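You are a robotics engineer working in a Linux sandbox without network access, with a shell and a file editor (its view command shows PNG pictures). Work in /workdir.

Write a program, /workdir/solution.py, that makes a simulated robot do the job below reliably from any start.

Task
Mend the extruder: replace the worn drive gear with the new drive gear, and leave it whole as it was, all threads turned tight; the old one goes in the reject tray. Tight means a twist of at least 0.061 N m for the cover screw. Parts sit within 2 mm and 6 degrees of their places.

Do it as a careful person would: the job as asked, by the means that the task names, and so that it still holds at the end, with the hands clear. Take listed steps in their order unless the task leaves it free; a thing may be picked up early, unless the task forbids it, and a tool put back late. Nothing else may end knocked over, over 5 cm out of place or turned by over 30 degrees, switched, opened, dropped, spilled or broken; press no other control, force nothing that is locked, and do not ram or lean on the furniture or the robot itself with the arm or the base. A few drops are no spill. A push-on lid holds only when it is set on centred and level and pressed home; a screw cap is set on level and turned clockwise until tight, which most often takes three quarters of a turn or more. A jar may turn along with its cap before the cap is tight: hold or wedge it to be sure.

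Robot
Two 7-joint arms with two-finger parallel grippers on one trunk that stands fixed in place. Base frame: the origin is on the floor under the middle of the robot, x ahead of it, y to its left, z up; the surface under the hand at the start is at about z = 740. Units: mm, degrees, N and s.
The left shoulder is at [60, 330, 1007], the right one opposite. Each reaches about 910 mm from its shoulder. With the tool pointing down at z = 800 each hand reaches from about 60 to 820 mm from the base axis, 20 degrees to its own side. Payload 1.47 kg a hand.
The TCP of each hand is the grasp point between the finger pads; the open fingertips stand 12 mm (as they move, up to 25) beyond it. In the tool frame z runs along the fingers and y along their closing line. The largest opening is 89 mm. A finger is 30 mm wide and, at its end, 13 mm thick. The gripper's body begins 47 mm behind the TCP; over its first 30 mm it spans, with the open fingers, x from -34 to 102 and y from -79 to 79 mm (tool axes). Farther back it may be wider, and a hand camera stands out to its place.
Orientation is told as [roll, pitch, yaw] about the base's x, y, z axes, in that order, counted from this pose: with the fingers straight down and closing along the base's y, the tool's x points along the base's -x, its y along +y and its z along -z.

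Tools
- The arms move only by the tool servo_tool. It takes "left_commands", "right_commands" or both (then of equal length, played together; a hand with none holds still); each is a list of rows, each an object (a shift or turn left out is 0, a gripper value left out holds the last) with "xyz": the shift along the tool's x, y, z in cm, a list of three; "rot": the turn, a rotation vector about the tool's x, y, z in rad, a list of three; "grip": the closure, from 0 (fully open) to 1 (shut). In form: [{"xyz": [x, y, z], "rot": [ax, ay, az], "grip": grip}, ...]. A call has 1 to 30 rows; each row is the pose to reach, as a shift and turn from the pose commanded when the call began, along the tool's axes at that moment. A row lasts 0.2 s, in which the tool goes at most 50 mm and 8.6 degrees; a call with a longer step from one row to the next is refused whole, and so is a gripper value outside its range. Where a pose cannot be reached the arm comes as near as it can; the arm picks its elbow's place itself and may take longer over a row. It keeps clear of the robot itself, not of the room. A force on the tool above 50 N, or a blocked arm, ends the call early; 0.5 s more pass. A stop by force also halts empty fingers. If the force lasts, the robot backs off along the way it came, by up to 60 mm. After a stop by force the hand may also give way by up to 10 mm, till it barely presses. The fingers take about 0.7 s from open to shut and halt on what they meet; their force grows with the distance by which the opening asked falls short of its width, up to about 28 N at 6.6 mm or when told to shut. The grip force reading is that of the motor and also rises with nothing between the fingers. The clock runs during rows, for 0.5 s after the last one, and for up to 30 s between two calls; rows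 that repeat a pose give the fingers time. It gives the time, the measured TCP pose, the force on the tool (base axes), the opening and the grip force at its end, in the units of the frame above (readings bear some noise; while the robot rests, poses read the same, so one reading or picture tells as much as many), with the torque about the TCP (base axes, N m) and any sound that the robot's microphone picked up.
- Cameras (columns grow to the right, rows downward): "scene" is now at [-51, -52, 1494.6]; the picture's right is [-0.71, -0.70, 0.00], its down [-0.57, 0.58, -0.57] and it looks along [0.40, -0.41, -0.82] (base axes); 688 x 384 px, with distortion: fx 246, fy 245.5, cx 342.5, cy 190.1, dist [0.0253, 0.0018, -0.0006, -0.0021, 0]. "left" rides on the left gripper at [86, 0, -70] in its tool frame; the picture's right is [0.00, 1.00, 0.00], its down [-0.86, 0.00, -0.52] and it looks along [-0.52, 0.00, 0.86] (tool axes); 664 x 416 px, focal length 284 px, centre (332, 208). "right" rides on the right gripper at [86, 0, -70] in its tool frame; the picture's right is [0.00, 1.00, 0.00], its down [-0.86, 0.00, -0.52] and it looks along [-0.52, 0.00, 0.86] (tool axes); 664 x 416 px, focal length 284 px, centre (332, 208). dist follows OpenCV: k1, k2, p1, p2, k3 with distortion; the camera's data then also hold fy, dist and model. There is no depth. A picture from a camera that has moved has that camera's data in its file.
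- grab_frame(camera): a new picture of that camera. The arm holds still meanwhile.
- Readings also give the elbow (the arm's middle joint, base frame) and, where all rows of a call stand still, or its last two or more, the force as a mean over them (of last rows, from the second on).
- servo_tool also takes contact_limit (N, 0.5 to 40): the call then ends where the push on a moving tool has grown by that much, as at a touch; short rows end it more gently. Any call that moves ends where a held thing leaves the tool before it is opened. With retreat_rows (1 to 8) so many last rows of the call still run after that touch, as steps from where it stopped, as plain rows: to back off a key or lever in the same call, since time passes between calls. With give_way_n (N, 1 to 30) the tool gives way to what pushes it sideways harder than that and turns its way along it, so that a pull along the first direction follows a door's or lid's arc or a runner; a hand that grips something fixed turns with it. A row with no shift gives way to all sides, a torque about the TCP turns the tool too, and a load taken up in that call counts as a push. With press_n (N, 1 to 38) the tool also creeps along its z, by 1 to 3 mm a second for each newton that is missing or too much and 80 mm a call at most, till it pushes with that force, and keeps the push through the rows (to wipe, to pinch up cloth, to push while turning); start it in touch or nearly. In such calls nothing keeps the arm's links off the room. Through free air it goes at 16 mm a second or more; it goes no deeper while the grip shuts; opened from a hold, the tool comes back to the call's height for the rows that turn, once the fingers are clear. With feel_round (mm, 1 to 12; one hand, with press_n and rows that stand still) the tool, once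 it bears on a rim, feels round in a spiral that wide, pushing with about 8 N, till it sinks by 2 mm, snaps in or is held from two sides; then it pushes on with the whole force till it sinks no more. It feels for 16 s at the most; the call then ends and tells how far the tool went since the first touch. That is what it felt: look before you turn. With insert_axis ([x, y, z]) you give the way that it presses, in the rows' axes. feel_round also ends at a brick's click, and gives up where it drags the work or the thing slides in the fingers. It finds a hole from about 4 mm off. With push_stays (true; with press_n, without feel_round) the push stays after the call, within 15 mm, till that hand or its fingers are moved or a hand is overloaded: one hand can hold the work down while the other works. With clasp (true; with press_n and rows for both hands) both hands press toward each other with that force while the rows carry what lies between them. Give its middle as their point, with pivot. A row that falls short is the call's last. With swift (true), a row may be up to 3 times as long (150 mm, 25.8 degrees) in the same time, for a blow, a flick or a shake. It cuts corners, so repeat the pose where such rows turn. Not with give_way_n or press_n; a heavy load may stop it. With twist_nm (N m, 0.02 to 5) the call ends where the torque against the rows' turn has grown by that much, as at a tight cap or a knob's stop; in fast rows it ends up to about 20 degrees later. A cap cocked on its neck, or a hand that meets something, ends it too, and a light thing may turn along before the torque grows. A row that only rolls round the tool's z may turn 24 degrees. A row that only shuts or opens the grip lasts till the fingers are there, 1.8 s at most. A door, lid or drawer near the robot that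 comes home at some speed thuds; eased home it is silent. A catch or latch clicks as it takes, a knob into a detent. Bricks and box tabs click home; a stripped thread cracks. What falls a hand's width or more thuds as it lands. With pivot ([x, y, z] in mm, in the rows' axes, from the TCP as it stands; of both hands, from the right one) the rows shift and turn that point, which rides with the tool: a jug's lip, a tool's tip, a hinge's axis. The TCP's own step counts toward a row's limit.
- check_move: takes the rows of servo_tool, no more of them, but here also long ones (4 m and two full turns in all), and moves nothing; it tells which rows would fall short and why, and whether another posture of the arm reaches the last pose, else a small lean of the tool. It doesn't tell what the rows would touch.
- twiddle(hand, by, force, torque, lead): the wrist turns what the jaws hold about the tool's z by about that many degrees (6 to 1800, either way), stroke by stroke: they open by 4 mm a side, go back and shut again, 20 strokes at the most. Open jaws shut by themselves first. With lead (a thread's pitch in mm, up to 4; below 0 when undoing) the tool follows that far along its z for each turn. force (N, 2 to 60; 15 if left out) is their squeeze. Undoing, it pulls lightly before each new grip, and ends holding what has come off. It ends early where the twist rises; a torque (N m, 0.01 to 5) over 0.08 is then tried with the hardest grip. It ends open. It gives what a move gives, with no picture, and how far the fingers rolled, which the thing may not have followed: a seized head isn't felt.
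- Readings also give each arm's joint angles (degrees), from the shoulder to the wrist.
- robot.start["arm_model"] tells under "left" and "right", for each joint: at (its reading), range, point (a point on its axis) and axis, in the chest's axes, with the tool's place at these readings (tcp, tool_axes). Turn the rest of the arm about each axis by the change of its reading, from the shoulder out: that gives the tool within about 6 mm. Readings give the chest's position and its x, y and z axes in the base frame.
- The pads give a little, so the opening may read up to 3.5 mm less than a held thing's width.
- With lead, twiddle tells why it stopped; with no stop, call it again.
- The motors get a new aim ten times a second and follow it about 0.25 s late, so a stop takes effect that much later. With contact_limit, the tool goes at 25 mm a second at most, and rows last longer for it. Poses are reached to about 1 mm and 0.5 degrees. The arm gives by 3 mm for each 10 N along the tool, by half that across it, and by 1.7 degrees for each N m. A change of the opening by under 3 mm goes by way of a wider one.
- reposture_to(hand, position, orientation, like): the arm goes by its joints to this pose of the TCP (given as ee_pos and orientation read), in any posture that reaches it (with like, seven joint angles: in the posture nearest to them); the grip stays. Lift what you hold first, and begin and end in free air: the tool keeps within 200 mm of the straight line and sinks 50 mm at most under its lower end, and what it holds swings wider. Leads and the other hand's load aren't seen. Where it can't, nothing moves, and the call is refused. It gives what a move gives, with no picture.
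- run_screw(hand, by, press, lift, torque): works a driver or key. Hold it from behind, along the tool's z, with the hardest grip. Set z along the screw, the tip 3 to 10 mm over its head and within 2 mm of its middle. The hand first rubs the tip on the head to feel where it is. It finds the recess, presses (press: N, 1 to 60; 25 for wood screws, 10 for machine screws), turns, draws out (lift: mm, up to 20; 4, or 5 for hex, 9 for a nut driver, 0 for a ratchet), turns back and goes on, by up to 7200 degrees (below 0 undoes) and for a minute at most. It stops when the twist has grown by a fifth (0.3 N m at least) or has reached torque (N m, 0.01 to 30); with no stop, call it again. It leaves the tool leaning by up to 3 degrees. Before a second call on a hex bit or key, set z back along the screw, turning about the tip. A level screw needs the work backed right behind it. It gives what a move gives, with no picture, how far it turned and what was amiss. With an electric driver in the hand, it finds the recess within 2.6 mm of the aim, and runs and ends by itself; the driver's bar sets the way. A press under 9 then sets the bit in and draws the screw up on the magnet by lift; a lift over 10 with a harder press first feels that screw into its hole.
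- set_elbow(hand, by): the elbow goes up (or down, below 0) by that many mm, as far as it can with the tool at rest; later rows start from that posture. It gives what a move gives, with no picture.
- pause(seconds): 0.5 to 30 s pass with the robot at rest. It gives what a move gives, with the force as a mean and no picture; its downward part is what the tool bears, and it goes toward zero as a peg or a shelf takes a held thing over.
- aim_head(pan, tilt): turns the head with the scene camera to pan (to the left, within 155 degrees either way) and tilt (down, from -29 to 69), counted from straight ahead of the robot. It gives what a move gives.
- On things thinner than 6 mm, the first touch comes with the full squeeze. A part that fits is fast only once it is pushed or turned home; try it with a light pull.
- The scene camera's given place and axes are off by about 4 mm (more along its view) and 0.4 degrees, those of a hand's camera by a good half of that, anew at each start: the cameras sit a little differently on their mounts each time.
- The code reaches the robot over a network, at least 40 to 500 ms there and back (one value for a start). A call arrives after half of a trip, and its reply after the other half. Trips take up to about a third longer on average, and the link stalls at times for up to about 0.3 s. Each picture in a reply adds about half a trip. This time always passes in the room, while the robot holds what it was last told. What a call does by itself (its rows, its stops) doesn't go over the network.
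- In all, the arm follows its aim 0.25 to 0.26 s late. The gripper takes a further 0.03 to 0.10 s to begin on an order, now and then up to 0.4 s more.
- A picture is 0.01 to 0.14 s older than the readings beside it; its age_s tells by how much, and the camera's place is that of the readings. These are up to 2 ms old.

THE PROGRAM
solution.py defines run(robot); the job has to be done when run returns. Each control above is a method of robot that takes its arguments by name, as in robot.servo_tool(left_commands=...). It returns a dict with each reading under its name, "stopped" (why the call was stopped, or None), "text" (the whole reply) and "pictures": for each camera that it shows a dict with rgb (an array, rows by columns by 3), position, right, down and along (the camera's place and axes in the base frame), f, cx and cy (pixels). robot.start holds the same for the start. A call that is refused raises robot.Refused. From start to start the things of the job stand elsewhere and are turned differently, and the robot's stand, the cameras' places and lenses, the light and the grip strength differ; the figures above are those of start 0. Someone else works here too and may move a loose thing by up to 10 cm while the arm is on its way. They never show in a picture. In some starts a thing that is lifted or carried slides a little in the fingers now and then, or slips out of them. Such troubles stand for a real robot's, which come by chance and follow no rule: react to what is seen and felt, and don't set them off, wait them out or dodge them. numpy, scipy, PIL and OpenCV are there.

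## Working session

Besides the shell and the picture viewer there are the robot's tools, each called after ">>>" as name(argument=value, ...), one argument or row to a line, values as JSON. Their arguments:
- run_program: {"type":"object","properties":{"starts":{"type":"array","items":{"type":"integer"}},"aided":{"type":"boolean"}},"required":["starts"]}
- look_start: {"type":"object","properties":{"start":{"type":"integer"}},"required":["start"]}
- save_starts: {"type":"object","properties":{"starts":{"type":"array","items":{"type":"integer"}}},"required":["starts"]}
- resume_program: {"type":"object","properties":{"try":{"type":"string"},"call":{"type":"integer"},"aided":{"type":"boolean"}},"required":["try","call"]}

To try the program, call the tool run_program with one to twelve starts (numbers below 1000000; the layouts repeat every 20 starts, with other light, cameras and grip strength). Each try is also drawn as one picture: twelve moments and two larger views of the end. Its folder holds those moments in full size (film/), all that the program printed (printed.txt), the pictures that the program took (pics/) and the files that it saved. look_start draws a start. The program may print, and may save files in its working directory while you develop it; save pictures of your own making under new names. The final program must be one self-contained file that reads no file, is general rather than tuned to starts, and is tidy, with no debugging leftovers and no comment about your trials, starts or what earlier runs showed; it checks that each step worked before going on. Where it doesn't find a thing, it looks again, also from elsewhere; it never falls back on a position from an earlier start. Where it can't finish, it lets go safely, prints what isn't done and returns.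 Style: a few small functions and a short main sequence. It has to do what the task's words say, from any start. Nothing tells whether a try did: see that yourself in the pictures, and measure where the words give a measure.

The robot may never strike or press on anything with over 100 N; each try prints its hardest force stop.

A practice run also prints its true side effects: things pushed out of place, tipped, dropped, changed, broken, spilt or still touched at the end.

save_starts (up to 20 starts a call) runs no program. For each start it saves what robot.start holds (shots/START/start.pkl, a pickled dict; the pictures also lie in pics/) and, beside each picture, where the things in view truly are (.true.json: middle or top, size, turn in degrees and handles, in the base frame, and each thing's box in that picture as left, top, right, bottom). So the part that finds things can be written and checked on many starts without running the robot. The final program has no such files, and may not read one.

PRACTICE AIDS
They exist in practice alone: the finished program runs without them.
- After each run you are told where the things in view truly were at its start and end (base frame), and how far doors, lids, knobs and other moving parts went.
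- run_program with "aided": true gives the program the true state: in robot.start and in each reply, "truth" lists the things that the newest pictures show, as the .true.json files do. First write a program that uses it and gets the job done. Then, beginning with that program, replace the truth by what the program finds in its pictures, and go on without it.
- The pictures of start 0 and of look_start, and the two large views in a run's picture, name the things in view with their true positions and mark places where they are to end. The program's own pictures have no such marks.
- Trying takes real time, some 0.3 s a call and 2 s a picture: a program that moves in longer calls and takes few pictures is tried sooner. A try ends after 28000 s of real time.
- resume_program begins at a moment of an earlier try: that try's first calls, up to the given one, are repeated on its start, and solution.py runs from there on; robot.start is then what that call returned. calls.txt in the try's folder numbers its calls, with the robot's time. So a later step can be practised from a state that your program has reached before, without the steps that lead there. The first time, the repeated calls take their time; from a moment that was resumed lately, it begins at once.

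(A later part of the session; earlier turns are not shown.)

>>> run_program(
  starts=[0,1,2,3,4,5,6,7,8,9],
  aided=true,
)

```text
start 0: the program ran to its end; ended at 429 s after 173 calls; force stops 0; side effects: none; picture: runs/025_start0/film.png
truly, at the start (base frame, mm): extruder middle [323.0, -150.0, 786.0], turned -37.0 degrees; extruder cover middle [324.0, -148.0, 824.0], turned -37.0 degrees; new drive gear middle [447.0, -142.0, 755.0], turned -79.0 degrees; reject top [464.0, -318.0, 752.0], turned -91.0 degrees; hex screwdriver middle [324.0, -306.0, 809.0], turned -91.0 degrees; reject tray middle [464.0, -318.0, 759.0], turned -91.0 degrees; extruder leaflet middle [713.0, -151.0, 873.0], turned -99.0 degrees; extruder kit board middle [388.0, -117.0, 770.0], turned -91.0 degrees
truly, at the end (base frame, mm): extruder middle [323.0, -148.0, 786.0], turned -36.0 degrees; extruder cover middle [386.0, -14.0, 752.0], turned -36.0 degrees; new drive gear middle [323.0, -148.0, 812.0], turned -79.0 degrees; cover screw middle [397.0, 1.0, 758.0], turned -37.0 degrees; worn drive gear middle [464.0, -318.0, 759.0], turned -114.0 degrees; reject top [464.0, -318.0, 752.0], turned -91.0 degrees; hex screwdriver middle [324.0, -306.0, 809.0], turned -91.0 degrees; extruder kit board middle [388.0, -117.0, 770.0], turned -91.0 degrees; reject tray middle [464.0, -318.0, 759.0], turned -91.0 degrees; extruder leaflet middle [713.0, -151.0, 873.0], turned -99.0 degrees
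Not done: press_gear_home: the new gear is not home

start 1: the program ran to its end; ended at 441 s after 159 calls; force stops 0; side effects: none; picture: runs/025_start1/film.png
truly, at the start (base frame, mm): extruder middle [448.0, 126.0, 786.0], turned -104.0 degrees; extruder cover middle [449.0, 125.0, 824.0], turned -104.0 degrees; new drive gear middle [371.0, 27.0, 755.0], turned 11.0 degrees; cover screw middle [468.0, 121.0, 823.0], turned -104.0 degrees; reject top [512.0, -108.0, 752.0], turned -90.0 degrees; hex screwdriver middle [372.0, -98.0, 809.0], turned -90.0 degrees; reject tray middle [512.0, -108.0, 759.0], turned -90.0 degrees; extruder kit board middle [432.0, 92.0, 770.0], turned -90.0 degrees
truly, at the end (base frame, mm): extruder middle [449.0, 126.0, 786.0], turned -104.0 degrees; extruder cover middle [521.0, 261.0, 752.0], turned -104.0 degrees; new drive gear middle [449.0, 126.0, 812.0], turned 3.0 degrees; cover screw middle [540.0, 256.0, 758.0], turned 3.0 degrees; worn drive gear middle [515.0, -109.0, 759.0], turned -104.0 degrees; reject top [512.0, -108.0, 752.0], turned -90.0 degrees; extruder kit board middle [433.0, 92.0, 770.0], turned -90.0 degrees; hex screwdriver middle [372.0, -98.0, 809.0], turned -90.0 degrees; reject tray middle [512.0, -108.0, 759.0], turned -90.0 degrees; extruder leaflet middle [742.0, 79.0, 873.0], turned -86.0 degrees
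Not done: press_gear_home: the new gear is not home

start 2: the program ran to its end; ended at 471 s after 165 calls; force stops 0; side effects: none; picture: runs/025_start2/film.png
truly, at the start (base frame, mm): extruder middle [437.0, 26.0, 786.0], turned -64.0 degrees; extruder cover middle [439.0, 26.0, 824.0], turned -64.0 degrees; new drive gear middle [253.0, 117.0, 755.0], turned 148.0 degrees; cover screw middle [456.0, 35.0, 823.0], turned -64.0 degrees; reject top [465.0, -171.0, 752.0], turned -91.0 degrees; hex screwdriver middle [325.0, -159.0, 809.0], turned -91.0 degrees; reject tray middle [465.0, -171.0, 759.0], turned -91.0 degrees; extruder kit board middle [387.0, 30.0, 770.0], turned -91.0 degrees; extruder leaflet middle [679.0, 24.0, 873.0], turned -90.0 degrees
truly, at the end (base frame, mm): extruder middle [438.0, 27.0, 786.0], turned -64.0 degrees; extruder cover middle [297.0, -30.0, 752.0], turned -64.0 degrees; new drive gear middle [438.0, 27.0, 812.0], turned 146.0 degrees; cover screw middle [315.0, -22.0, 758.0], turned -36.0 degrees; worn drive gear middle [463.0, -173.0, 759.0], turned -65.0 degrees; reject top [465.0, -171.0, 752.0], turned -91.0 degrees; extruder kit board middle [387.0, 30.0, 770.0], turned -91.0 degrees; hex screwdriver middle [325.0, -159.0, 809.0], turned -91.0 degrees; extruder leaflet middle [679.0, 24.0, 873.0], turned -90.0 degrees; reject tray middle [465.0, -171.0, 759.0], turned -91.0 degrees
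Not done: press_gear_home: the new gear is not home

start 3: the program ran to its end; ended at 415 s after 128 calls; force stops 0; side effects: none; picture: runs/025_start3/film.png
truly, at the start (base frame, mm): extruder middle [468.0, -54.0, 786.0], turned -106.0 degrees; extruder cover middle [469.0, -55.0, 824.0], turned -106.0 degrees; new drive gear middle [340.0, -147.0, 755.0], turned 67.0 degrees; cover screw middle [488.0, -60.0, 823.0], turned -106.0 degrees; reject top [507.0, -295.0, 752.0], turned -90.0 degrees; hex screwdriver middle [367.0, -285.0, 809.0], turned -90.0 degrees; reject tray middle [507.0, -295.0, 759.0], turned -90.0 degrees; extruder kit board middle [427.0, -95.0, 770.0], turned -90.0 degrees; extruder leaflet middle [737.0, -25.0, 873.0], turned -97.0 degrees
truly, at the end (base frame, mm): extruder middle [468.0, -54.0, 786.0], turned -107.0 degrees; extruder cover middle [367.0, 61.0, 755.0], turned -107.0 degrees; new drive gear middle [340.0, -145.0, 755.0], turned 60.0 degrees; cover screw middle [386.0, 55.0, 758.0], turned 52.0 degrees; reject top [507.0, -295.0, 752.0], turned -90.0 degrees; hex screwdriver middle [367.0, -285.0, 809.0], turned -90.0 degrees; extruder kit board middle [427.0, -95.0, 770.0], turned -90.0 degrees; reject tray middle [507.0, -295.0, 759.0], turned -90.0 degrees; extruder leaflet middle [737.0, -25.0, 873.0], turned -97.0 degrees
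Not done: mount_new_gear: the right arm was stopped: stopped in row 6 (right hand): the held thing left the tool; the commanded pose is now the measured one

start 4: the program ran to its end; ended at 448 s after 155 calls; force stops 0; side effects: none; picture: runs/025_start4/film.png
truly, at the start (base frame, mm): extruder middle [462.0, 119.0, 786.0], turned -133.0 degrees; extruder cover middle [463.0, 118.0, 824.0], turned -133.0 degrees; new drive gear middle [337.0, 152.0, 755.0], turned -93.0 degrees; cover screw middle [477.0, 104.0, 823.0], turned -133.0 degrees; reject top [473.0, -112.0, 752.0], turned -93.0 degrees; hex screwdriver middle [333.0, -96.0, 809.0], turned -93.0 degrees; reject tray middle [473.0, -112.0, 759.0], turned -93.0 degrees; extruder kit board middle [402.0, 91.0, 770.0], turned -93.0 degrees; extruder leaflet middle [730.0, 111.0, 873.0], turned -88.0 degrees
truly, at the end (base frame, mm): extruder middle [462.0, 118.0, 786.0], turned -134.0 degrees; extruder cover middle [403.0, 254.0, 752.0], turned -132.0 degrees; new drive gear middle [462.0, 118.0, 812.0], turned -13.0 degrees; cover screw middle [417.0, 240.0, 758.0], turned 17.0 degrees; worn drive gear middle [473.0, -112.0, 759.0], turned -137.0 degrees; reject top [473.0, -112.0, 752.0], turned -93.0 degrees; extruder kit board middle [402.0, 91.0, 770.0], turned -93.0 degrees; hex screwdriver middle [333.0, -96.0, 809.0], turned -93.0 degrees; extruder leaflet middle [730.0, 111.0, 873.0], turned -88.0 degrees; reject tray middle [473.0, -112.0, 759.0], turned -93.0 degrees
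Not done: press_gear_home: the new gear is not home

start 5: the program ran to its end; ended at 377 s after 137 calls; force stops 0; side effects: none; picture: runs/025_start5/film.png
truly, at the start (base frame, mm): extruder middle [415.0, -64.0, 786.0], turned -77.0 degrees; extruder cover middle [417.0, -64.0, 824.0], turned -77.0 degrees; new drive gear middle [322.0, -78.0, 755.0], turned -111.0 degrees; cover screw middle [436.0, -59.0, 823.0], turned -77.0 degrees; reject top [522.0, -232.0, 752.0], turned -89.0 degrees; hex screwdriver middle [382.0, -224.0, 809.0], turned -89.0 degrees; reject tray middle [522.0, -232.0, 759.0], turned -89.0 degrees; extruder kit board middle [440.0, -33.0, 770.0], turned -89.0 degrees
truly, at the end (base frame, mm): extruder middle [416.0, -64.0, 786.0], turned -78.0 degrees; extruder cover middle [519.0, 35.0, 752.0], turned -78.0 degrees; new drive gear middle [421.0, -171.0, 756.0], turned 37.0 degrees; cover screw middle [539.0, 40.0, 758.0], turned 102.0 degrees; worn drive gear middle [523.0, -232.0, 759.0], turned -117.0 degrees; reject top [522.0, -232.0, 752.0], turned -89.0 degrees; extruder kit board middle [440.0, -33.0, 770.0], turned -89.0 degrees; hex screwdriver middle [382.0, -224.0, 809.0], turned -89.0 degrees; reject tray middle [522.0, -232.0, 759.0], turned -89.0 degrees; extruder leaflet middle [759.0, -101.0, 873.0], turned -82.0 degrees
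Not done: mount_new_gear: the extruder does not keep still

start 6: the program ran to its end; ended at 5 s after 2 calls; force stops 0; side effects: none; picture: runs/025_start6/film.png
truly, at the start (base frame, mm): extruder middle [461.0, 42.0, 787.0], turned -94.0 degrees; extruder cover middle [462.0, 42.0, 825.0], turned -94.0 degrees; new drive gear middle [339.0, 104.0, 755.0], turned -58.0 degrees; cover screw middle [482.0, 40.0, 824.0], turned -94.0 degrees; reject top [469.0, -83.0, 752.0], turned 1.0 degrees; hex screwdriver middle [373.0, -257.0, 809.0], turned -92.0 degrees; reject tray middle [469.0, -83.0, 759.0], turned 1.0 degrees; extruder kit board middle [438.0, -69.0, 770.0], turned -92.0 degrees; extruder leaflet middle [785.0, -86.0, 873.0], turned -77.0 degrees
truly, at the end (base frame, mm): extruder middle [461.0, 42.0, 787.0], turned -94.0 degrees; extruder cover middle [462.0, 42.0, 825.0], turned -94.0 degrees; new drive gear middle [339.0, 104.0, 755.0], turned -58.0 degrees; cover screw middle [482.0, 40.0, 824.0], turned -94.0 degrees; reject top [469.0, -83.0, 752.0], turned 1.0 degrees; hex screwdriver middle [373.0, -257.0, 809.0], turned -92.0 degrees; reject tray middle [469.0, -83.0, 759.0], turned 1.0 degrees; extruder kit board middle [438.0, -69.0, 770.0], turned -92.0 degrees; extruder leaflet middle [785.0, -86.0, 873.0], turned -77.0 degrees
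Not done: survey: the left arm was stopped: stopped (left hand): the arm was blocked (forearm on something outside); the commanded pose is now the measured one

start 7: the program ran to its end; ended at 427 s after 155 calls; force stops 0; side effects: none; picture: runs/025_start7/film.png
truly, at the start (base frame, mm): extruder middle [327.0, 82.0, 786.0], turned -94.0 degrees; extruder cover middle [328.0, 82.0, 824.0], turned -94.0 degrees; new drive gear middle [306.0, 369.0, 755.0], turned 15.0 degrees; reject top [455.0, 199.0, 752.0], turned 74.0 degrees; hex screwdriver middle [335.0, -21.0, 809.0], turned -91.0 degrees; extruder kit board middle [399.0, 168.0, 770.0], turned -91.0 degrees; reject tray middle [455.0, 199.0, 759.0], turned 74.0 degrees; extruder leaflet middle [717.0, 169.0, 873.0], turned -99.0 degrees
truly, at the end (base frame, mm): extruder middle [327.0, 82.0, 786.0], turned -94.0 degrees; extruder cover middle [486.0, -47.0, 752.0], turned -94.0 degrees; new drive gear middle [327.0, 82.0, 812.0], turned -107.0 degrees; cover screw middle [505.0, -48.0, 758.0], turned 36.0 degrees; worn drive gear middle [456.0, 199.0, 759.0], turned -146.0 degrees; reject top [455.0, 199.0, 752.0], turned 74.0 degrees; hex screwdriver middle [335.0, -21.0, 809.0], turned -91.0 degrees; extruder kit board middle [399.0, 168.0, 770.0], turned -91.0 degrees; reject tray middle [455.0, 199.0, 759.0], turned 74.0 degrees; extruder leaflet middle [717.0, 169.0, 873.0], turned -99.0 degrees
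Not done: press_gear_home: the new gear is not home

start 8: the program ran to its end; ended at 454 s after 146 calls; force stops 0; side effects: none; picture: runs/025_start8/film.png
truly, at the start (base frame, mm): extruder middle [601.0, 94.0, 786.0], turned -111.0 degrees; extruder cover middle [602.0, 94.0, 824.0], turned -111.0 degrees; new drive gear middle [385.0, 208.0, 755.0], turned -126.0 degrees; reject top [457.0, -19.0, 752.0], turned 155.0 degrees; hex screwdriver middle [482.0, -147.0, 809.0], turned -90.0 degrees; reject tray middle [457.0, -19.0, 759.0], turned 155.0 degrees; extruder kit board middle [543.0, 43.0, 770.0], turned -90.0 degrees
truly, at the end (base frame, mm): extruder middle [601.0, 94.0, 786.0], turned -111.0 degrees; extruder cover middle [449.0, 123.0, 752.0], turned -111.0 degrees; cover screw middle [467.0, 116.0, 758.0], turned 69.0 degrees; worn drive gear middle [455.0, -20.0, 759.0], turned -110.0 degrees; reject top [457.0, -19.0, 752.0], turned 155.0 degrees; extruder kit board middle [543.0, 43.0, 770.0], turned -90.0 degrees; reject tray middle [457.0, -19.0, 759.0], turned 155.0 degrees; hex screwdriver middle [482.0, -147.0, 809.0], turned -90.0 degrees; extruder leaflet middle [879.0, -11.0, 873.0], turned -102.0 degrees
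Not done: press_gear_home: the new gear is not home

start 9: the program ran to its end; ended at 39 s after 16 calls; force stops 0; side effects: none; picture: runs/025_start9/film.png
truly, at the start (base frame, mm): extruder middle [536.0, 47.0, 786.0], turned -72.0 degrees; extruder cover middle [537.0, 48.0, 824.0], turned -72.0 degrees; new drive gear middle [464.0, 336.0, 755.0], turned -10.0 degrees; cover screw middle [556.0, 54.0, 823.0], turned -72.0 degrees; reject top [640.0, -109.0, 752.0], turned -90.0 degrees; hex screwdriver middle [500.0, -99.0, 809.0], turned -90.0 degrees; reject tray middle [640.0, -109.0, 759.0], turned -90.0 degrees; extruder kit board middle [560.0, 91.0, 770.0], turned -90.0 degrees
truly, at the end (base frame, mm): extruder middle [536.0, 47.0, 786.0], turned -72.0 degrees; extruder cover middle [537.0, 48.0, 824.0], turned -72.0 degrees; new drive gear middle [464.0, 336.0, 755.0], turned -10.0 degrees; cover screw middle [556.0, 54.0, 823.0], turned -72.0 degrees; reject top [640.0, -109.0, 752.0], turned -90.0 degrees; hex screwdriver middle [500.0, -99.0, 809.0], turned -90.0 degrees; reject tray middle [640.0, -109.0, 759.0], turned -90.0 degrees; extruder kit board middle [560.0, 91.0, 770.0], turned -90.0 degrees
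CRASH   r = getattr(self.r, name)(**k); self.take(r); _S["n"] += 1
    return self._answer()
           ~~~~~~~~~~~~^^
Refused: it found no way there; nothing moved
```

```bash
cd /workdir && cut -c1-260 runs/025_start2/log.txt | sed -n 1,200p
```

```text
0s #0 ===== survey
4s #1 swing -> None left [ 380.  230. 1085.   20.   31.] [-22. -61.  35. 145.  20.  62.  20.] [-20. -61.  34. 145.  19.  61.  21.] (3.2)
11s #4 swing -> None right [ 380. -170. 1085.    0.   31.] [ 27. -45.   6. 145. -14.  54.  39.] [ 26. -46.   8. 145. -13.  54.  38.] (4.5)
11s #5 spot extruder -> True [441.4  29.  748.  -68.3   0.   -0. ] T[437.0, 26.0, 786.0]-64.0/0 (2.1)
11s #5 spot tray -> True [ 473.  -173.7  748.   -89.4    0.    -0. ] T[465.0, -171.0, 759.0]-91.0/0 (0.1)
11s #5 spot new gear -> True [260.3 110.7 748.    0.    0.   -0. ] T[253.0, 117.0, 755.0]148.0/0 (0.0)
11s #5 spot driver -> True [ 325.  -161.3  748.     0.     0.    -0. ] T[325.0, -159.0, 809.0]-91.0/0 (0.0)
11s #5 spot post -> True [ 344.  -328.7  748.     0.     0.    -0. ]  (0.0)
11s #5 ===== undo_screw
16s #6 swing -> None left [ 330.  320. 1085.  -10.    0.] [  2. -41.   0. 132.   0.  88.  -8.] [  1. -41.   0. 132.   0.  88.  -8.] (2.1)
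20s #8 swing -> None right [441.4  29.  908.   43.3   0. ] [43.  4. -0. 92. -0. 83.  0.] [ 43.  13.   0. 110.   0.  56.   0.] (3.4)
20s #9 track extruder -> 6.83 [440.7  26.  748.  -64.7   0.   -0. ] T[437.0, 26.0, 786.0]-64.0/0 (0.1)
29s #12 swing -> None right [440.7  26.  908.  -46.9  40. ] [ 54.   4.   7.  99. -38.  91. 112.] [ 54.  21.   6. 104. -42.  74. 126.] (6.1)
29s #13 track extruder -> 5.26 [437.   23.2 748.  -64.1   0.   -0. ] T[437.0, 26.0, 786.0]-64.0/0 (0.2)
40s #16 swing -> None right [437.   23.2 908.  133.1  40. ] [  32.    4.   -7.   99.   38.   91. -112.] [  31.   20.   -4.  106.   42.   72. -126.] (7.6)
40s #17 track extruder -> 2.38 [437.3  25.5 748.  -64.1   0.   -0. ] T[437.0, 26.0, 786.0]-64.0/0 (0.1)
47s #20 swing -> None right [437.3  25.5 908.  198.3   0. ] [  43.    4.   -0.   92.   -0.   83. -155.] [  41.   12.    2.  112.   -1.   56. -155.] (4.9)
47s #21 track extruder -> 3.32 [434.1  25.  748.  -64.1   0.   -0. ] T[437.0, 26.0, 786.0]-64.0/0 (0.1)
47s #21 calibrate -> None right [-1.87, 1.63, 3.07, 0.02, 0.21, -0.13] [436.9  24.7 746.5 -64.1  -0.5   0.3] T[437.0, 26.0, 786.0]-64.0/0 (29.2)
57s #24 swing -> None right [456.9  33.8 906.5  25.9  -0.5] [ 67.   5. -26.  92.   3.  84.  15.] [ 61.  18. -21. 106.   8.  58.  11.] (6.9)
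57s #25 track extruder -> 0.81 [437.4  25.1 746.5 -64.2  -0.5   0.3] T[437.0, 26.0, 786.0]-64.0/0 (2.0)
62s #29 track extruder -> 1.20 [436.7  24.9 746.5 -64.6  -0.6   0.3] T[437.0, 26.0, 786.0]-64.0/0 (1.9)
67s #31    > servo_tool {'contact_limit': 2.5} right [456.0, 35.5, 854.4] F [0.6, 0.0, 0.3] w 17.60 rolled None heard None el -203 stopped in row 10 (right hand): touch; the commanded pose now lies on the row's line, as far along as the tool
67s #31 feel -> 5.24 [457.5  34.2 849.1  25.8  -0.5] [456.1  34.8 854.4  26.1  -0.8] (2.4)
131s #33    > twiddle {'by': -1800} right [456.5, 34.6, 857.2] F [0.8, 0.3, -0.2] w 13.70 rolled -900.0 heard None el -270 
200s #34    > twiddle {'by': -1800} right [456.6, 34.8, 859.5] F [0.2, 0.1, 0.2] w 13.70 rolled -930.0 heard None el -296 
230s #35    > twiddle {'by': -1800} right [456.6, 34.6, 865.0] F [-0.5, 0.0, 0.2] w 7.30 rolled -360.0 heard None el -294 it has come off its thread and is still held
232s #36    > servo_tool {'contact_limit': 2} right [456.8, 35.4, 862.3] F [0.2, 0.2, 1.1] w 7.30 rolled None heard None el -298 stopped in row 6 (right hand): touch; the commanded pose now lies on the row's line, as far along as the tool 
232s #36 feel -> 5.30 [456.7  33.9 857.  236.1   0. ] [456.9  34.7 862.3 236.2  -0.1] (4.8)
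236s #39 ===== lift_cover
246s #42 swing -> None right [443.9  27.6 906.5  25.8  -0.5] [43.  4. -0. 92.  0. 84. 17.] [ 39.  14.   4. 110.  -1.  56.  18.] (7.2)
246s #43 track extruder -> 1.82 [437.8  26.  746.5 -63.4  -0.5   0.3] T[438.0, 27.0, 786.0]-64.0/0 (1.5)
251s #47 track extruder -> 1.34 [437.1  25.8 746.5 -62.9  -0.5   0.3] T[438.0, 27.0, 786.0]-64.0/0 (1.5)
260s #52 feel -> 0.00 [444.3  28.6 844.   26.6  -0.5] [444.7  28.1 843.4  26.6  -0.4] (2.4)
276s #60    > servo_tool {'contact_limit': 3} right [301.2, -27.6, 771.9] F [0.1, 0.6, 0.0] w 42.10 rolled None heard None el -262 stopped in row 9 (right hand): touch; the commanded pose now lies on the row's line, as far along as the tool 
276s #60 feel -> 5.77 [301.4 -28.3 766.   25.8   0. ] [301.2 -28.3 771.8  25.8   0.1] (3.7)
282s #65 track cover -> 0.69 [296.4 -31.4 746.5 -64.2   0.   -0. ] T[297.0, -30.0, 752.0]-64.0/0 (1.7)
282s #65 ===== scrap_worn_gear
290s #67 swing -> None right [ 330. -480. 1085.  -30.    0.] [-29. -33.  -0. 127.  -0.  85.   1.] [-27. -33.  -1. 128.  -1.  85.   1.] (5.0)
296s #69 swing -> None left [437.8  26.  906.5 -38.8   0. ] [39.  1.  0. 96.  0. 83.  0.] [ 29.   7.  10. 119.  -1.  54.   1.] (4.3)
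296s #70 track extruder -> 6.60 [435.8  19.9 746.5 -63.6  -0.5   0.3] T[438.0, 27.0, 786.0]-64.0/0 (0.2)
304s #73 swing -> None left [435.8  19.9 906.5 230.5  40. ] [  28.    4.   -7.   99.   38.   91. -113.] [  28.   15.   -5.  113.   42.   72. -127.] (4.8)
304s #74 track extruder -> 9.09 [430.7  27.3 746.5 -63.6  -0.5   0.3] T[438.0, 27.0, 786.0]-64.0/0 (0.1)
315s #77 swing -> None left [430.7  27.3 906.5  50.8  40. ] [ 51.   5.   7.  99. -38.  92. 113.] [ 50.  14.   6. 115. -42.  71. 128.] (6.1)
315s #78 track extruder -> 14.08 [444.4  24.3 746.5 -63.6  -0.5   0.3] T[438.0, 27.0, 786.0]-64.0/0 (0.1)
322s #81 swing -> None left [444.4  24.3 906.5 116.5   0. ] [ 39.   3.   0.  95.   0.  83. 155.] [ 38.   8.   0. 118.   0.  54. 154.] (5.1)
322s #82 track extruder -> 6.87 [442.3  30.8 746.5 -63.6  -0.5   0.3] T[438.0, 27.0, 786.0]-64.0/0 (0.1)
322s #82 calibrate -> None left [-6.1, 2.74, -1.27, -0.02, -0.12, -0.29] [437.9  26.2 745.7 -63.3  -0.2   0.3] T[438.0, 27.0, 786.0]-64.0/0 (28.2)
334s #85 swing -> None left [439.8  26.5 905.7 206.7  22.2] [  33.    5.   -4.   92.   18.   96. -124.] [  23.   16.    8.  107.   17.   70. -130.] (9.3)
334s #86 track extruder -> 0.56 [438.   26.4 745.7 -63.1  -0.2   0.3] T[438.0, 27.0, 786.0]-64.0/0 (1.6)
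340s #90 track extruder -> 0.80 [438.4  26.3 745.8 -63.5  -0.2   0.3] T[438.0, 27.0, 786.0]-64.0/0 (1.9)
348s #94 feel -> 0.00 [439.9  26.8 838.3 206.9  22.2] [439.7  26.  839.  207.1  22.1] (2.1)
352s #96    > servo_tool {} left [439.7, 27.2, 860.5] F [0.2, 0.9, 1.3] w 15.80 rolled None heard pop el 267 
359s #101 look_past worn gear -> ( [ -0.3   1.9  36.3 270.   22.9]) (2.6)
359s #101 track tray -> 9.46 [ 464.3 -172.1  745.7  -90.2    0.    -0. ] T[465.0, -171.0, 759.0]-91.0/0 (0.1)
363s #104 look_past worn gear -> ( [ -0.2   2.1  36.4 -90.   22.9]) (2.0)
363s #104 track tray -> 1.02 [ 463.7 -172.1  745.7  -90.7    0.    -0. ] T[465.0, -171.0, 759.0]-91.0/0 (0.0)
368s #106    > servo_tool {'contact_limit': 3} left [465.5, -171.7, 786.4] F [-0.5, 0.9, 0.6] w 15.80 rolled None heard None el 160 stopped in row 8 (left hand): touch; the commanded pose now lies on the row's line, as far along as the tool g
368s #106 feel -> 6.05 [ 465.2 -171.4  780.3  205.3   22. ] [ 465.2 -172.1  786.3  205.3   21.9] (3.7)
375s #111 ===== mount_new_gear
385s #114 swing -> None left [251.5 106.2 905.7  26.9  45. ] [ 13. -60.  47. 140.  -4.  74.  74.] [ 12. -55.  70. 159.   7.  51.  90.] (9.2)
385s #115 track new gear -> 8.88 [253.2 116.1 745.7   0.    0.   -0. ] T[253.0, 117.0, 755.0]148.0/0 (1.6)
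391s #119 track new gear -> 0.49 [252.8 116.2 745.7   0.    0.   -0. ] T[253.0, 117.0, 755.0]148.0/0 (1.9)
400s #124 feel -> 0.00 [244.4 111.6 778.   26.9  45. ] [245.5 110.4 780.4  27.1  45.2] (1.9)
404s #127 look_past new gear -> ( [-0.  -8.5 32.6 90.  44.7]) (3.4)
410s #130 look_past new gear -> ( [-0.3 -9.2 32.8 90.  44.9]) (2.2)
410s #130 track extruder -> 1.70 [439.2  26.5 745.7 -63.6  -0.2   0.3] T[438.0, 27.0, 786.0]-64.0/0 (0.1)
415s #134 look_past new gear -> ( [-0.6 -8.7 32.6 90.  44.7]) (1.7)
415s #134 track extruder -> 2.27 [437.6  25.8 745.7 -63.1  -0.2   0.3] T[438.0, 27.0, 786.0]-64.0/0 (0.1)
420s #137 look_past new gear -> ( [-0.6 -9.1 32.8 90.  44.8]) (1.8)
420s #137 track extruder -> 1.61 [438.6  26.5 745.7 -63.5  -0.2   0.3] T[438.0, 27.0, 786.0]-64.0/0 (0.1)
426s #141 look_past new gear -> ( [-0.7 -8.7 32.7 90.  44.7]) (2.0)
426s #141 track extruder -> 1.88 [437.7  25.8 745.8 -64.3  -0.2   0.3] T[438.0, 27.0, 786.0]-64.0/0 (0.1)
431s #144 line_up new gear -> [431.   22.9 834.5  26.5  44.6] (38.8)
433s #145    > servo_tool {'contact_limit': 3} left [431.0, 23.0, 848.7] F [-0.6, -0.6, -1.2] w 16.20 rolled None heard None el 126 stopped in row 5 (left hand): touch; the commanded pose now lies on the row's line, as far along as the tool g
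433s #145 feel -> 14.90 [431.   22.9 833.5  26.5  44.6] [430.4  22.4 848.4  26.6  44.3] (2.8)
435s #146    > servo_tool {'press_n': 6} left [431.3, 23.0, 848.5] F [-3.6, 0.0, 5.6] w 16.20 rolled None heard None el 124 
439s #147    > servo_tool {'press_n': 10, 'feel_round': 3} left [429.7, 22.6, 836.5] F [0.0, -1.1, -0.1] w 16.20 rolled None heard snap el 117 stopped in row 6 (left hand): it sank and bears again, or is held from two sides; the commanded pose is now th
439s #147 seat_load -> 1.70 (12.4)
446s #151 ===== press_gear_home
453s #154 swing -> None left [439.8  26.5 905.7  26.5  29.8] [ 45.  -6.   6. 110. -30.  72.  86.] [ 40.   4.   8. 128. -41.  48. 103.] (6.3)
453s #155 track extruder -> 1.00 [437.7  26.  745.7 -63.5  -0.2   0.3] T[438.0, 27.0, 786.0]-64.0/0 (1.8)
458s #159 track extruder -> 0.71 [437.6  25.7 745.7 -63.2  -0.2   0.3] T[438.0, 27.0, 786.0]-64.0/0 (1.6)
463s #160    > servo_tool {'contact_limit': 3} left [439.9, 26.9, 848.0] F [-0.2, -0.2, 0.5] w 0.00 rolled None heard None el 257 stopped in row 14 (left hand): touch; the commanded pose now lies on the row's line, as far along as the tool 
463s #160 feel -> 5.47 [438.9  26.  842.3  26.5  29.8] [439.3  26.3 847.7  26.5  29.8] (3.5)
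465s #161    > servo_tool {'press_n': 12} left [439.8, 26.8, 847.9] F [-2.6, 3.7, 11.9] w 0.00 rolled None heard None el 257 
468s #163    > servo_tool {'contact_limit': 2.5} left [439.6, 26.7, 848.0] F [-0.2, -0.2, -0.7] w 0.00 rolled None heard None el 257 stopped in row 4 (left hand): touch; the commanded pose now lies on the row's line, as far along as the tool g
468s #163 feel -> 5.47 [438.9  26.  842.3  26.5  29.8] [439.   26.1 847.7  26.5  29.7] (2.2)
468s #163 SNAG the new gear is not home
471s #165 END real 546.84
```

View /workdir/runs/025_start2/film.png

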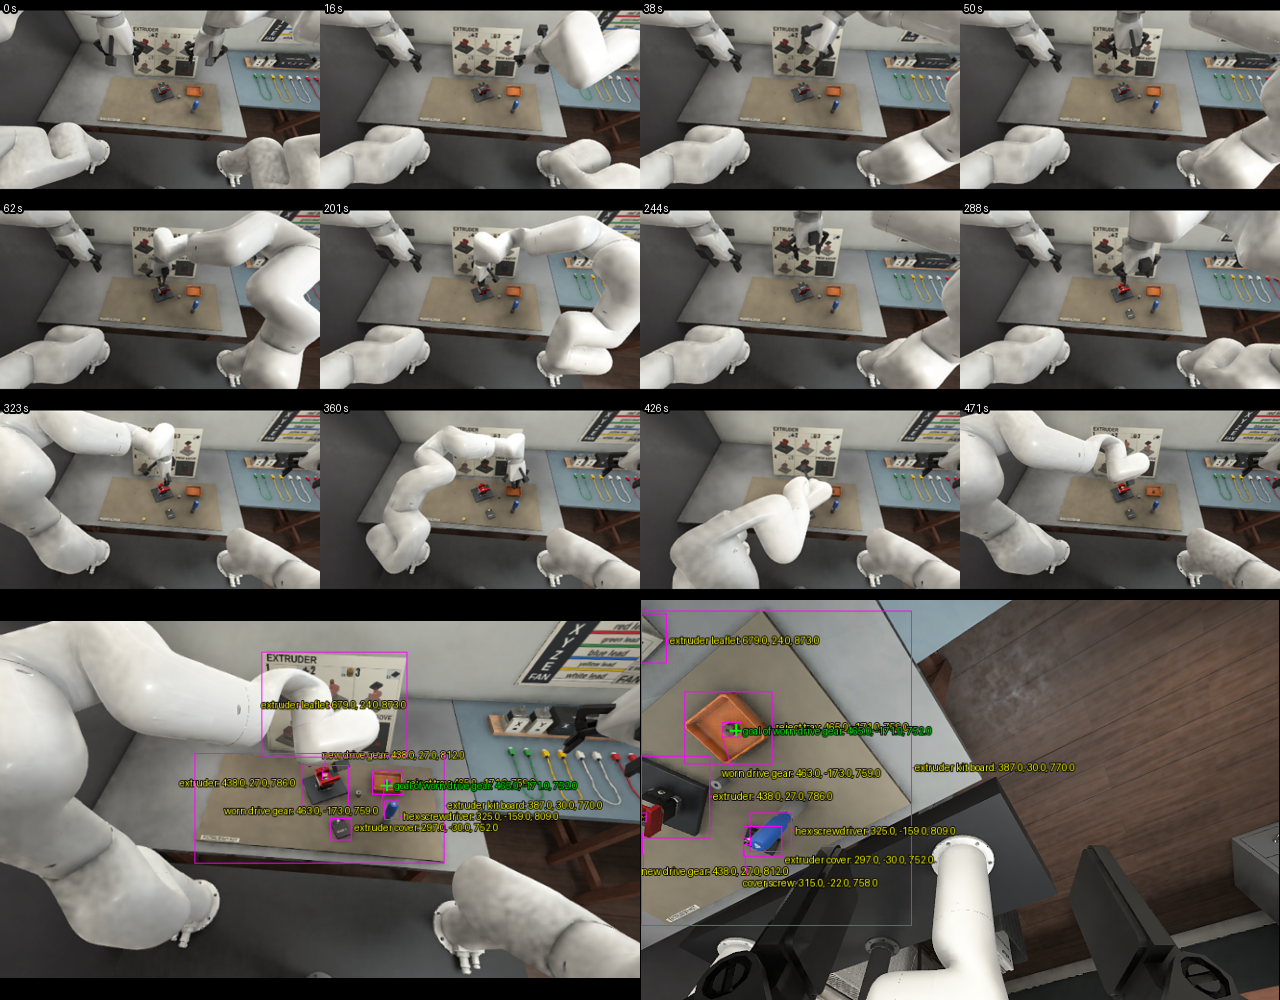

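```bash
cd /workdir && grep -h "calibrate" runs/025_start*/log.txt | cut -c1-200; for s in 3 5; do echo "--- $s"; sed -n '/===== scrap/,$p' runs/025_start$s/log.txt | cut -c1-230; done; echo; cut -c1-230 runs/025_start6/log.txt;  cut -c1-230 runs/025_start9/log.txt | head -22
```

```text
40s #22 calibrate -> None right [-0.32, -1.21, 4.81, -0.08, -0.32, -0.11] [ 322.6 -149.   747.   -36.5   -0.1    0.2] T[323.0, -150.0, 786.0]-37.0/0 (25.3)
298s #82 calibrate -> None left [0.15, 0.6, 0.6, -0.11, 0.16, -0.03] [ 322.9 -148.4  746.6  -36.2   -0.5   -0.1] T[323.0, -148.0, 786.0]-36.0/0 (25.8)
40s #20 calibrate -> None right [-0.42, -3.5, 1.41, 0.16, 0.55, 0.06] [ 448.9  126.   746.8 -103.9   -0.1    0.1] T[448.0, 126.0, 786.0]-104.0/0 (26.8)
282s #58 calibrate -> None left [-0.9, -0.04, 0.89, -0.01, -0.17, -0.01] [ 449.   125.   746.7 -104.5   -0.3   -0.3] T[448.0, 125.0, 786.0]-105.0/0 (26.3)
47s #21 calibrate -> None right [-1.87, 1.63, 3.07, 0.02, 0.21, -0.13] [436.9  24.7 746.5 -64.1  -0.5   0.3] T[437.0, 26.0, 786.0]-64.0/0 (29.2)
322s #82 calibrate -> None left [-6.1, 2.74, -1.27, -0.02, -0.12, -0.29] [437.9  26.2 745.7 -63.3  -0.2   0.3] T[438.0, 27.0, 786.0]-64.0/0 (28.2)
48s #22 calibrate -> None right [3.38, 0.64, -4.9, 0.09, 0.15, 0.32] [ 467.9  -55.1  747.  -106.5    0.    -0.3] T[468.0, -54.0, 786.0]-106.0/0 (30.6)
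88s #39 calibrate -> None left [0.12, 1.57, -3.26, 0.18, 0.03, -0.23] [ 467.7  -54.8  746.8 -106.2   -0.1   -0.1] T[468.0, -54.0, 786.0]-106.0/0 (29.3)
44s #21 calibrate -> None right [-2.26, 0.18, 2.96, -0.07, 0.04, -0.14] [ 461.   118.6  746.1 -132.7   -0.5    0. ] T[462.0, 119.0, 786.0]-133.0/0 (28.1)
281s #57 calibrate -> None left [-0.58, -2.25, 0.83, 0.06, 0.14, -0.15] [ 461.3  117.9  746.8 -133.7   -0.2    0.1] T[462.0, 118.0, 786.0]-134.0/0 (29.2)
39s #20 calibrate -> None right [-0.41, -2.79, -4.49, -0.17, 0.08, -0.11] [414.3 -64.3 746.4 -77.3  -0.4  -0. ] T[415.0, -64.0, 786.0]-77.0/0 (27.9)
39s #21 calibrate -> None right [-1.89, -1.68, 2.74, 0.07, 0.05, -0.25] [327.2  81.4 746.1 -93.4  -0.2  -0. ] T[327.0, 82.0, 786.0]-94.0/0 (27.8)
352s #109 calibrate -> None left [-0.24, 0.91, -0.85, -0.19, 0.33, 0.16] [327.5  81.1 746.  -93.9  -0.1   0.2] T[327.0, 82.0, 786.0]-94.0/0 (29.7)
44s #21 calibrate -> None left [0.46, -0.75, -3.55, -0.26, 0.28, 0.29] [ 601.5   93.7  746.2 -111.2   -0.2   -0. ] T[601.0, 94.0, 786.0]-111.0/0 (28.3)
324s #79 calibrate -> None right [1.0, -2.17, -0.96, -0.03, 0.22, -0.02] [ 602.2   94.3  745.6 -110.8   -0.5   -0.1] T[601.0, 94.0, 786.0]-111.0/0 (29.0)
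    self.calibrate(arm)
  File "solution.py", line 695, in calibrate
--- 3
332s #83 ===== scrap_worn_gear
341s #85 swing -> None left [ 330.  320. 1085.  -10.    0.] [  2. -41.  -0. 132.   0.  88.  -8.] [  3. -40.  -0. 132.  -0.  88.  -8.] (6.6)
346s #87 swing -> None right [459.1 -51.7 906.8 -16.6  44.9] [ 38. -14.  11. 124. -46.  58.  87.] [ 31.   1.  16. 136. -68.  44. 116.] (4.3)
346s #88 track extruder -> 1.18 [ 468.6  -55.7  746.8 -106.4   -0.1   -0.1] T[468.0, -54.0, 786.0]-107.0/0 (1.6)
351s #92 track extruder -> 0.90 [ 468.3  -55.2  746.8 -106.7   -0.1   -0.1] T[468.0, -54.0, 786.0]-107.0/0 (1.7)
357s #95 feel -> 0.00 [459.3 -52.7 835.1 -16.4  44.9] [459.4 -53.  835.4 -16.1  44.9] (2.1)
361s #97    > servo_tool {} right [460.2, -52.0, 856.7] F [0.5, -0.6, 0.5] w 16.00 rolled None heard pop el -269 
372s #104 look_past worn gear -> ( [-0.  -8.6 32.  90.  44.7]) (1.8)
372s #104 spot tray -> True [ 506.6 -297.1  746.8   89.4    0.    -0. ] T[507.0, -295.0, 759.0]-90.0/0 (0.0)
372s #104 track tray -> 3.53 [ 506.2 -293.3  746.8   89.6    0.    -0. ] T[507.0, -295.0, 759.0]-90.0/0 (0.1)
376s #106    > servo_tool {'contact_limit': 3} right [501.8, -282.8, 783.2] F [-1.5, 0.2, 0.7] w 16.00 rolled None heard None el -281 stopped in row 8 (right hand): touch; the commanded pose now lies on the row's line, as far alon
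376s #106 feel -> 6.23 [ 500.7 -285.1  777.1  -56.4   45. ] [ 501.5 -283.1  783.3  -56.4   44.9] (3.9)
383s #111 ===== mount_new_gear
394s #114 swing -> None right [ 343.6 -143.9  906.8  163.6   30. ] [   1.   -9.   17.  107.   20.  106. -145.] [   5.   -2.   16.  130.   19.   77. -151.] (9.4)
394s #115 track new gear -> 4.30 [ 339.6 -147.3  746.8    0.     0.    -0. ] T[340.0, -147.0, 755.0]67.0/0 (1.6)
399s #119 track new gear -> 0.31 [ 339.7 -147.   746.8    0.     0.    -0. ] T[340.0, -147.0, 755.0]67.0/0 (1.9)
405s #122 feel -> 0.00 [ 342.5 -148.1  781.6  163.6   30. ] [ 343.2 -148.3  781.9  163.6   30.1] (2.3)
409s #125 look_past new gear -> ( [ -0.    4.   35.  -90.   30.8]) (1.9)
412s #126    > servo_tool {} right [343.6, -148.4, 885.6] F [0.7, 0.2, -0.2] w 0.00 rolled None heard None el -311 stopped in row 6 (right hand): the held thing left the tool; the commanded pose is now the measured one
412s #126 SNAG the right arm was stopped: stopped in row 6 (right hand): the held thing left the tool; the commanded pose is now the measured one
415s #128 END real 506.02
--- 5
279s #67 ===== scrap_worn_gear
289s #70 swing -> None right [417.1 -64.1 906.4 192.4  22.4] [ -13.    8.   50.   90.    3.  105. -155.] [  -8.   22.   46.  106.   -6.   79. -151.] (6.0)
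289s #71 track extruder -> 0.94 [415.1 -64.  746.4 -77.3  -0.4  -0. ] T[416.0, -64.0, 786.0]-78.0/0 (1.4)
293s #75 track extruder -> 0.45 [415.1 -63.8 746.4 -77.1  -0.4  -0. ] T[416.0, -64.0, 786.0]-78.0/0 (1.4)
298s #78 feel -> 0.00 [417.2 -63.5 838.9 192.7  22.4] [417.5 -62.9 838.7 192.8  22.3] (1.5)
301s #80    > servo_tool {} right [417.5, -63.7, 861.0] F [0.4, 0.2, -0.3] w 16.10 rolled None heard pop el -314 
310s #87 look_past worn gear -> ( [  0.    2.6  36.9 270.   23.7]) (1.4)
310s #87 track tray -> 3.32 [ 521.5 -232.1  746.4   90.7    0.    -0. ] T[522.0, -232.0, 759.0]-89.0/0 (0.0)
314s #89    > servo_tool {'contact_limit': 3} right [524.3, -232.5, 786.9] F [0.4, 0.6, 0.2] w 16.10 rolled None heard None el -370 stopped in row 9 (right hand): touch; the commanded pose now lies on the row's line, as far along 
314s #89 feel -> 6.03 [ 523.  -232.8  780.9  153.7   22. ] [ 523.8 -232.9  786.9  153.6   21.8] (3.2)
319s #94 ===== mount_new_gear
330s #97 swing -> None right [311.9 -74.5 906.4 -27.3  45. ] [ 79. -25.  -4. 130. -45.  88. 110.] [ 74. -12.  -4. 147. -52.  64. 129.] (9.4)
330s #98 track new gear -> 0.68 [321.  -78.4 746.4   0.    0.   -0. ] T[322.0, -78.0, 755.0]-111.0/0 (1.3)
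334s #102 track new gear -> 0.28 [321.2 -78.3 746.4   0.    0.   -0. ] T[322.0, -78.0, 755.0]-111.0/0 (1.2)
338s #104 feel -> 0.00 [312.2 -73.9 778.6 -27.3  45. ] [311.2 -74.1 779.1 -27.3  45.2] (1.8)
341s #107 look_past new gear -> ( [  0.2 -10.8  32.4  90.   45.2]) (2.0)
345s #110 look_past new gear -> ( [  0.4 -11.3  32.6  90.   45.3]) (1.7)
345s #110 track extruder -> 1.63 [415.3 -65.  746.4 -77.9  -0.4  -0. ] T[416.0, -64.0, 786.0]-78.0/0 (0.1)
350s #114 look_past new gear -> ( [  0.5 -11.8  32.5  90.   45.5]) (1.5)
350s #114 track extruder -> 2.19 [415.5 -63.7 746.4 -78.7  -0.4  -0. ] T[416.0, -64.0, 786.0]-78.0/0 (0.1)
353s #117 look_past new gear -> ( [  0.5 -11.8  32.4  90.   45.9]) (1.5)
353s #117 track extruder -> 2.55 [415.5 -65.3 746.4 -77.7  -0.4  -0. ] T[416.0, -64.0, 786.0]-78.0/0 (0.1)
358s #121 look_past new gear -> ( [  0.6 -11.9  32.4  90.   45.9]) (1.6)
358s #121 track extruder -> 2.32 [415.3 -63.7 746.4 -78.5  -0.4  -0. ] T[416.0, -64.0, 786.0]-78.0/0 (0.1)
361s #124 look_past new gear -> ( [  0.4 -11.5  32.4  90.   45.4]) (1.7)
361s #124 track extruder -> 2.83 [415.3 -65.5 746.3 -77.4  -0.4  -0. ] T[416.0, -64.0, 786.0]-78.0/0 (0.1)
366s #128 look_past new gear -> ( [  0.3 -11.6  32.3  90.   45.4]) (1.8)
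366s #128 track extruder -> 2.42 [415.4 -64.  746.3 -78.4  -0.4  -0. ] T[416.0, -64.0, 786.0]-78.0/0 (0.1)
369s #131 look_past new gear -> ( [  0.5 -11.6  32.5  90.   45. ]) (1.5)
369s #131 track extruder -> 2.34 [415.5 -65.5 746.3 -77.5  -0.4  -0. ] T[416.0, -64.0, 786.0]-78.0/0 (0.1)
374s #135 look_past new gear -> ( [  0.4 -11.4  32.4  90.   45. ]) (2.5)
374s #135 track extruder -> 2.41 [415.2 -63.9 746.3 -78.3  -0.4  -0. ] T[416.0, -64.0, 786.0]-78.0/0 (0.1)
374s #135 SNAG the extruder does not keep still
377s #137 END real 488.39

0s #0 ===== survey
5s #2    > reposture_to {} left [417.9, 243.4, 1094.8] F [-0.4, -0.7, -0.6] w 88.70 rolled None heard None el 399 stopped (left hand): the arm was blocked (forearm on something outside); the commanded pose is now the measure
5s #2 SNAG the left arm was stopped: stopped (left hand): the arm was blocked (forearm on something outside); the commanded pose is now the measured one
5s #2 END real 3.97
0s #0 ===== survey
7s #2 swing -> None left [ 380.  230. 1085.   20.   31.] [ 19. -47.   9. 145. -18.  61.  52.] [ 19. -48.   9. 145. -17.  61.  52.] (5.3)
15s #5 swing -> None right [ 380. -170. 1085.    0.   31.] [ 27. -45.   6. 145. -14.  54.  39.] [ 26. -45.   8. 145. -13.  54.  38.] (3.7)
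15s #6 spot extruder -> True [535.5  47.9 748.  -68.3   0.   -0. ] T[536.0, 47.0, 786.0]-72.0/0 (2.6)
15s #6 spot tray -> True [ 644.8 -107.6  748.    89.4    0.    -0. ] T[640.0, -109.0, 759.0]-90.0/0 (0.1)
15s #6 spot new gear -> True [465.7 336.5 748.    0.    0.   -0. ] T[464.0, 336.0, 755.0]-10.0/0 (0.0)
15s #6 spot driver -> True [501.  -97.1 748.    0.    0.   -0. ] T[500.0, -99.0, 809.0]-90.0/0 (0.0)
15s #6 spot post -> True [412.8 324.3 748.    0.    0.   -0. ]  (0.0)
15s #6 ===== undo_screw
20s #7 swing -> None left [ 330.  320. 1085.  -10.    0.] [  2. -40.  -0. 132.  -0.  88.  -8.] [  3. -41.  -1. 132.  -0.  88.  -7.] (3.9)
25s #9 swing -> None right [535.5  47.9 908.   38.5   0. ] [38.  4. -0. 92.  0. 83. -0.] [38. 30.  0. 87.  0. 64.  0.] (4.3)
25s #10 track extruder -> 4.30 [534.6  48.3 748.  -71.5   0.   -0. ] T[536.0, 47.0, 786.0]-72.0/0 (0.2)
35s #13 swing -> None right [534.6  48.3 908.  -51.4  40. ] [ 48.   4.   5.  99. -39.  89. 110.] [ 49.  36.   4.  82. -42.  78. 119.] (5.5)
35s #14 track extruder -> 1.94 [536.1  47.5 748.  -71.7   0.   -0. ] T[536.0, 47.0, 786.0]-72.0/0 (0.3)
39s #15 Traceback (most recent call last):
  File "solution.py", line 1069, in run
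    try: _run(_Spy(robot))
         ~~~~^^^^^^^^^^^^^
  File "solution.py", line 993, in run
    step(bench)
    ~~~~^^^^^^^
  File "solution.py", line 1064, in w
```

```bash
cd /workdir && cat dv.py; ls runs/025_start2 | head -80 | tr '\n' ' '; cat runs/025_start6/calls.txt | cut -c1-400
```

```text
import pickle,glob,time,sys
exec(open('src/a_base.py').read()+open('src/b_vision.py').read())
from geo import tile
np.set_printoptions(suppress=True,linewidth=200,precision=2)
PAL=np.array([[0,0,0],[200,180,120],[110,110,110],[255,0,0],[255,140,0],[255,255,0],[0,0,255],[255,255,255]],np.uint8)
def tf(t,z=748): return frame(t['centre'][0],t['centre'][1],z,t['yaw'])
def desc(P): return np.r_[P[:3,3],bearing(P[:,0])]
def err(P,Q,m=360):
    e=desc(P)-desc(Q); e[3]=(e[3]+m/2)%m-m/2 if m else 0; return e
def draw(v,model,P,size=400,half=70,spots=False):
    c=carry(P,(model.edges.max(0)+model.edges.min(0))/2); u=v.project(c); d=carry(inv(v.camera),c)[2]; s=size/2/(half*284/d)
    im=cv2.warpAffine(v.image.astype(np.uint8),np.array([[s,0,size/2-s*u[0]],[0,s,size/2-s*u[1]]]),(size,size),flags=cv2.INTER_CUBIC)
    eye=carry(inv(P),v.camera[:3,3])
    if spots:
        ok=model.visible(model.spots,eye); pts=carry(P,model.spots[ok]); seen=v.sample(v.colours,pts)
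        for p,a,b in zip((v.project(pts)-u)*s+size/2,seen,model.colours[ok]):
            if a: cv2.circle(im,tuple(np.round(p).astype(int)),2,(0,255,0) if a==b else (255,0,255),-1)
        return im
    pts,pix,ac=v.find_edges(model,P,1.5)
    for p in (v.project(carry(P,pts))-u)*s+size/2: cv2.circle(im,tuple(np.round(p).astype(int)),1,(0,255,0),-1)
    return im
002_lookouts.pkl 005_lookouts.pkl 009_calibrate.pkl 013_calibrate.pkl 017_calibrate.pkl 021_calibrate.pkl 025_track.pkl 029_track.pkl 043_track.pkl 047_track.pkl 065_track.pkl 070_calibrate.pkl 074_calibrate.pkl 078_calibrate.pkl 082_calibrate.pkl 086_track.pkl 090_track.pkl 101_look_past.pkl 104_look_past.pkl 111_scrap_worn_gear.pkl 115_track.pkl 119_track.pkl 127_look_past.pkl 130_look_past.pkl 134_look_past.pkl 137_look_past.pkl 141_look_past.pkl 155_track.pkl 159_track.pkl calls.txt film film.png log.txt pics printed.txt solution.py 1 1.6 s servo_tool
2 4.9 s reposture_to
```

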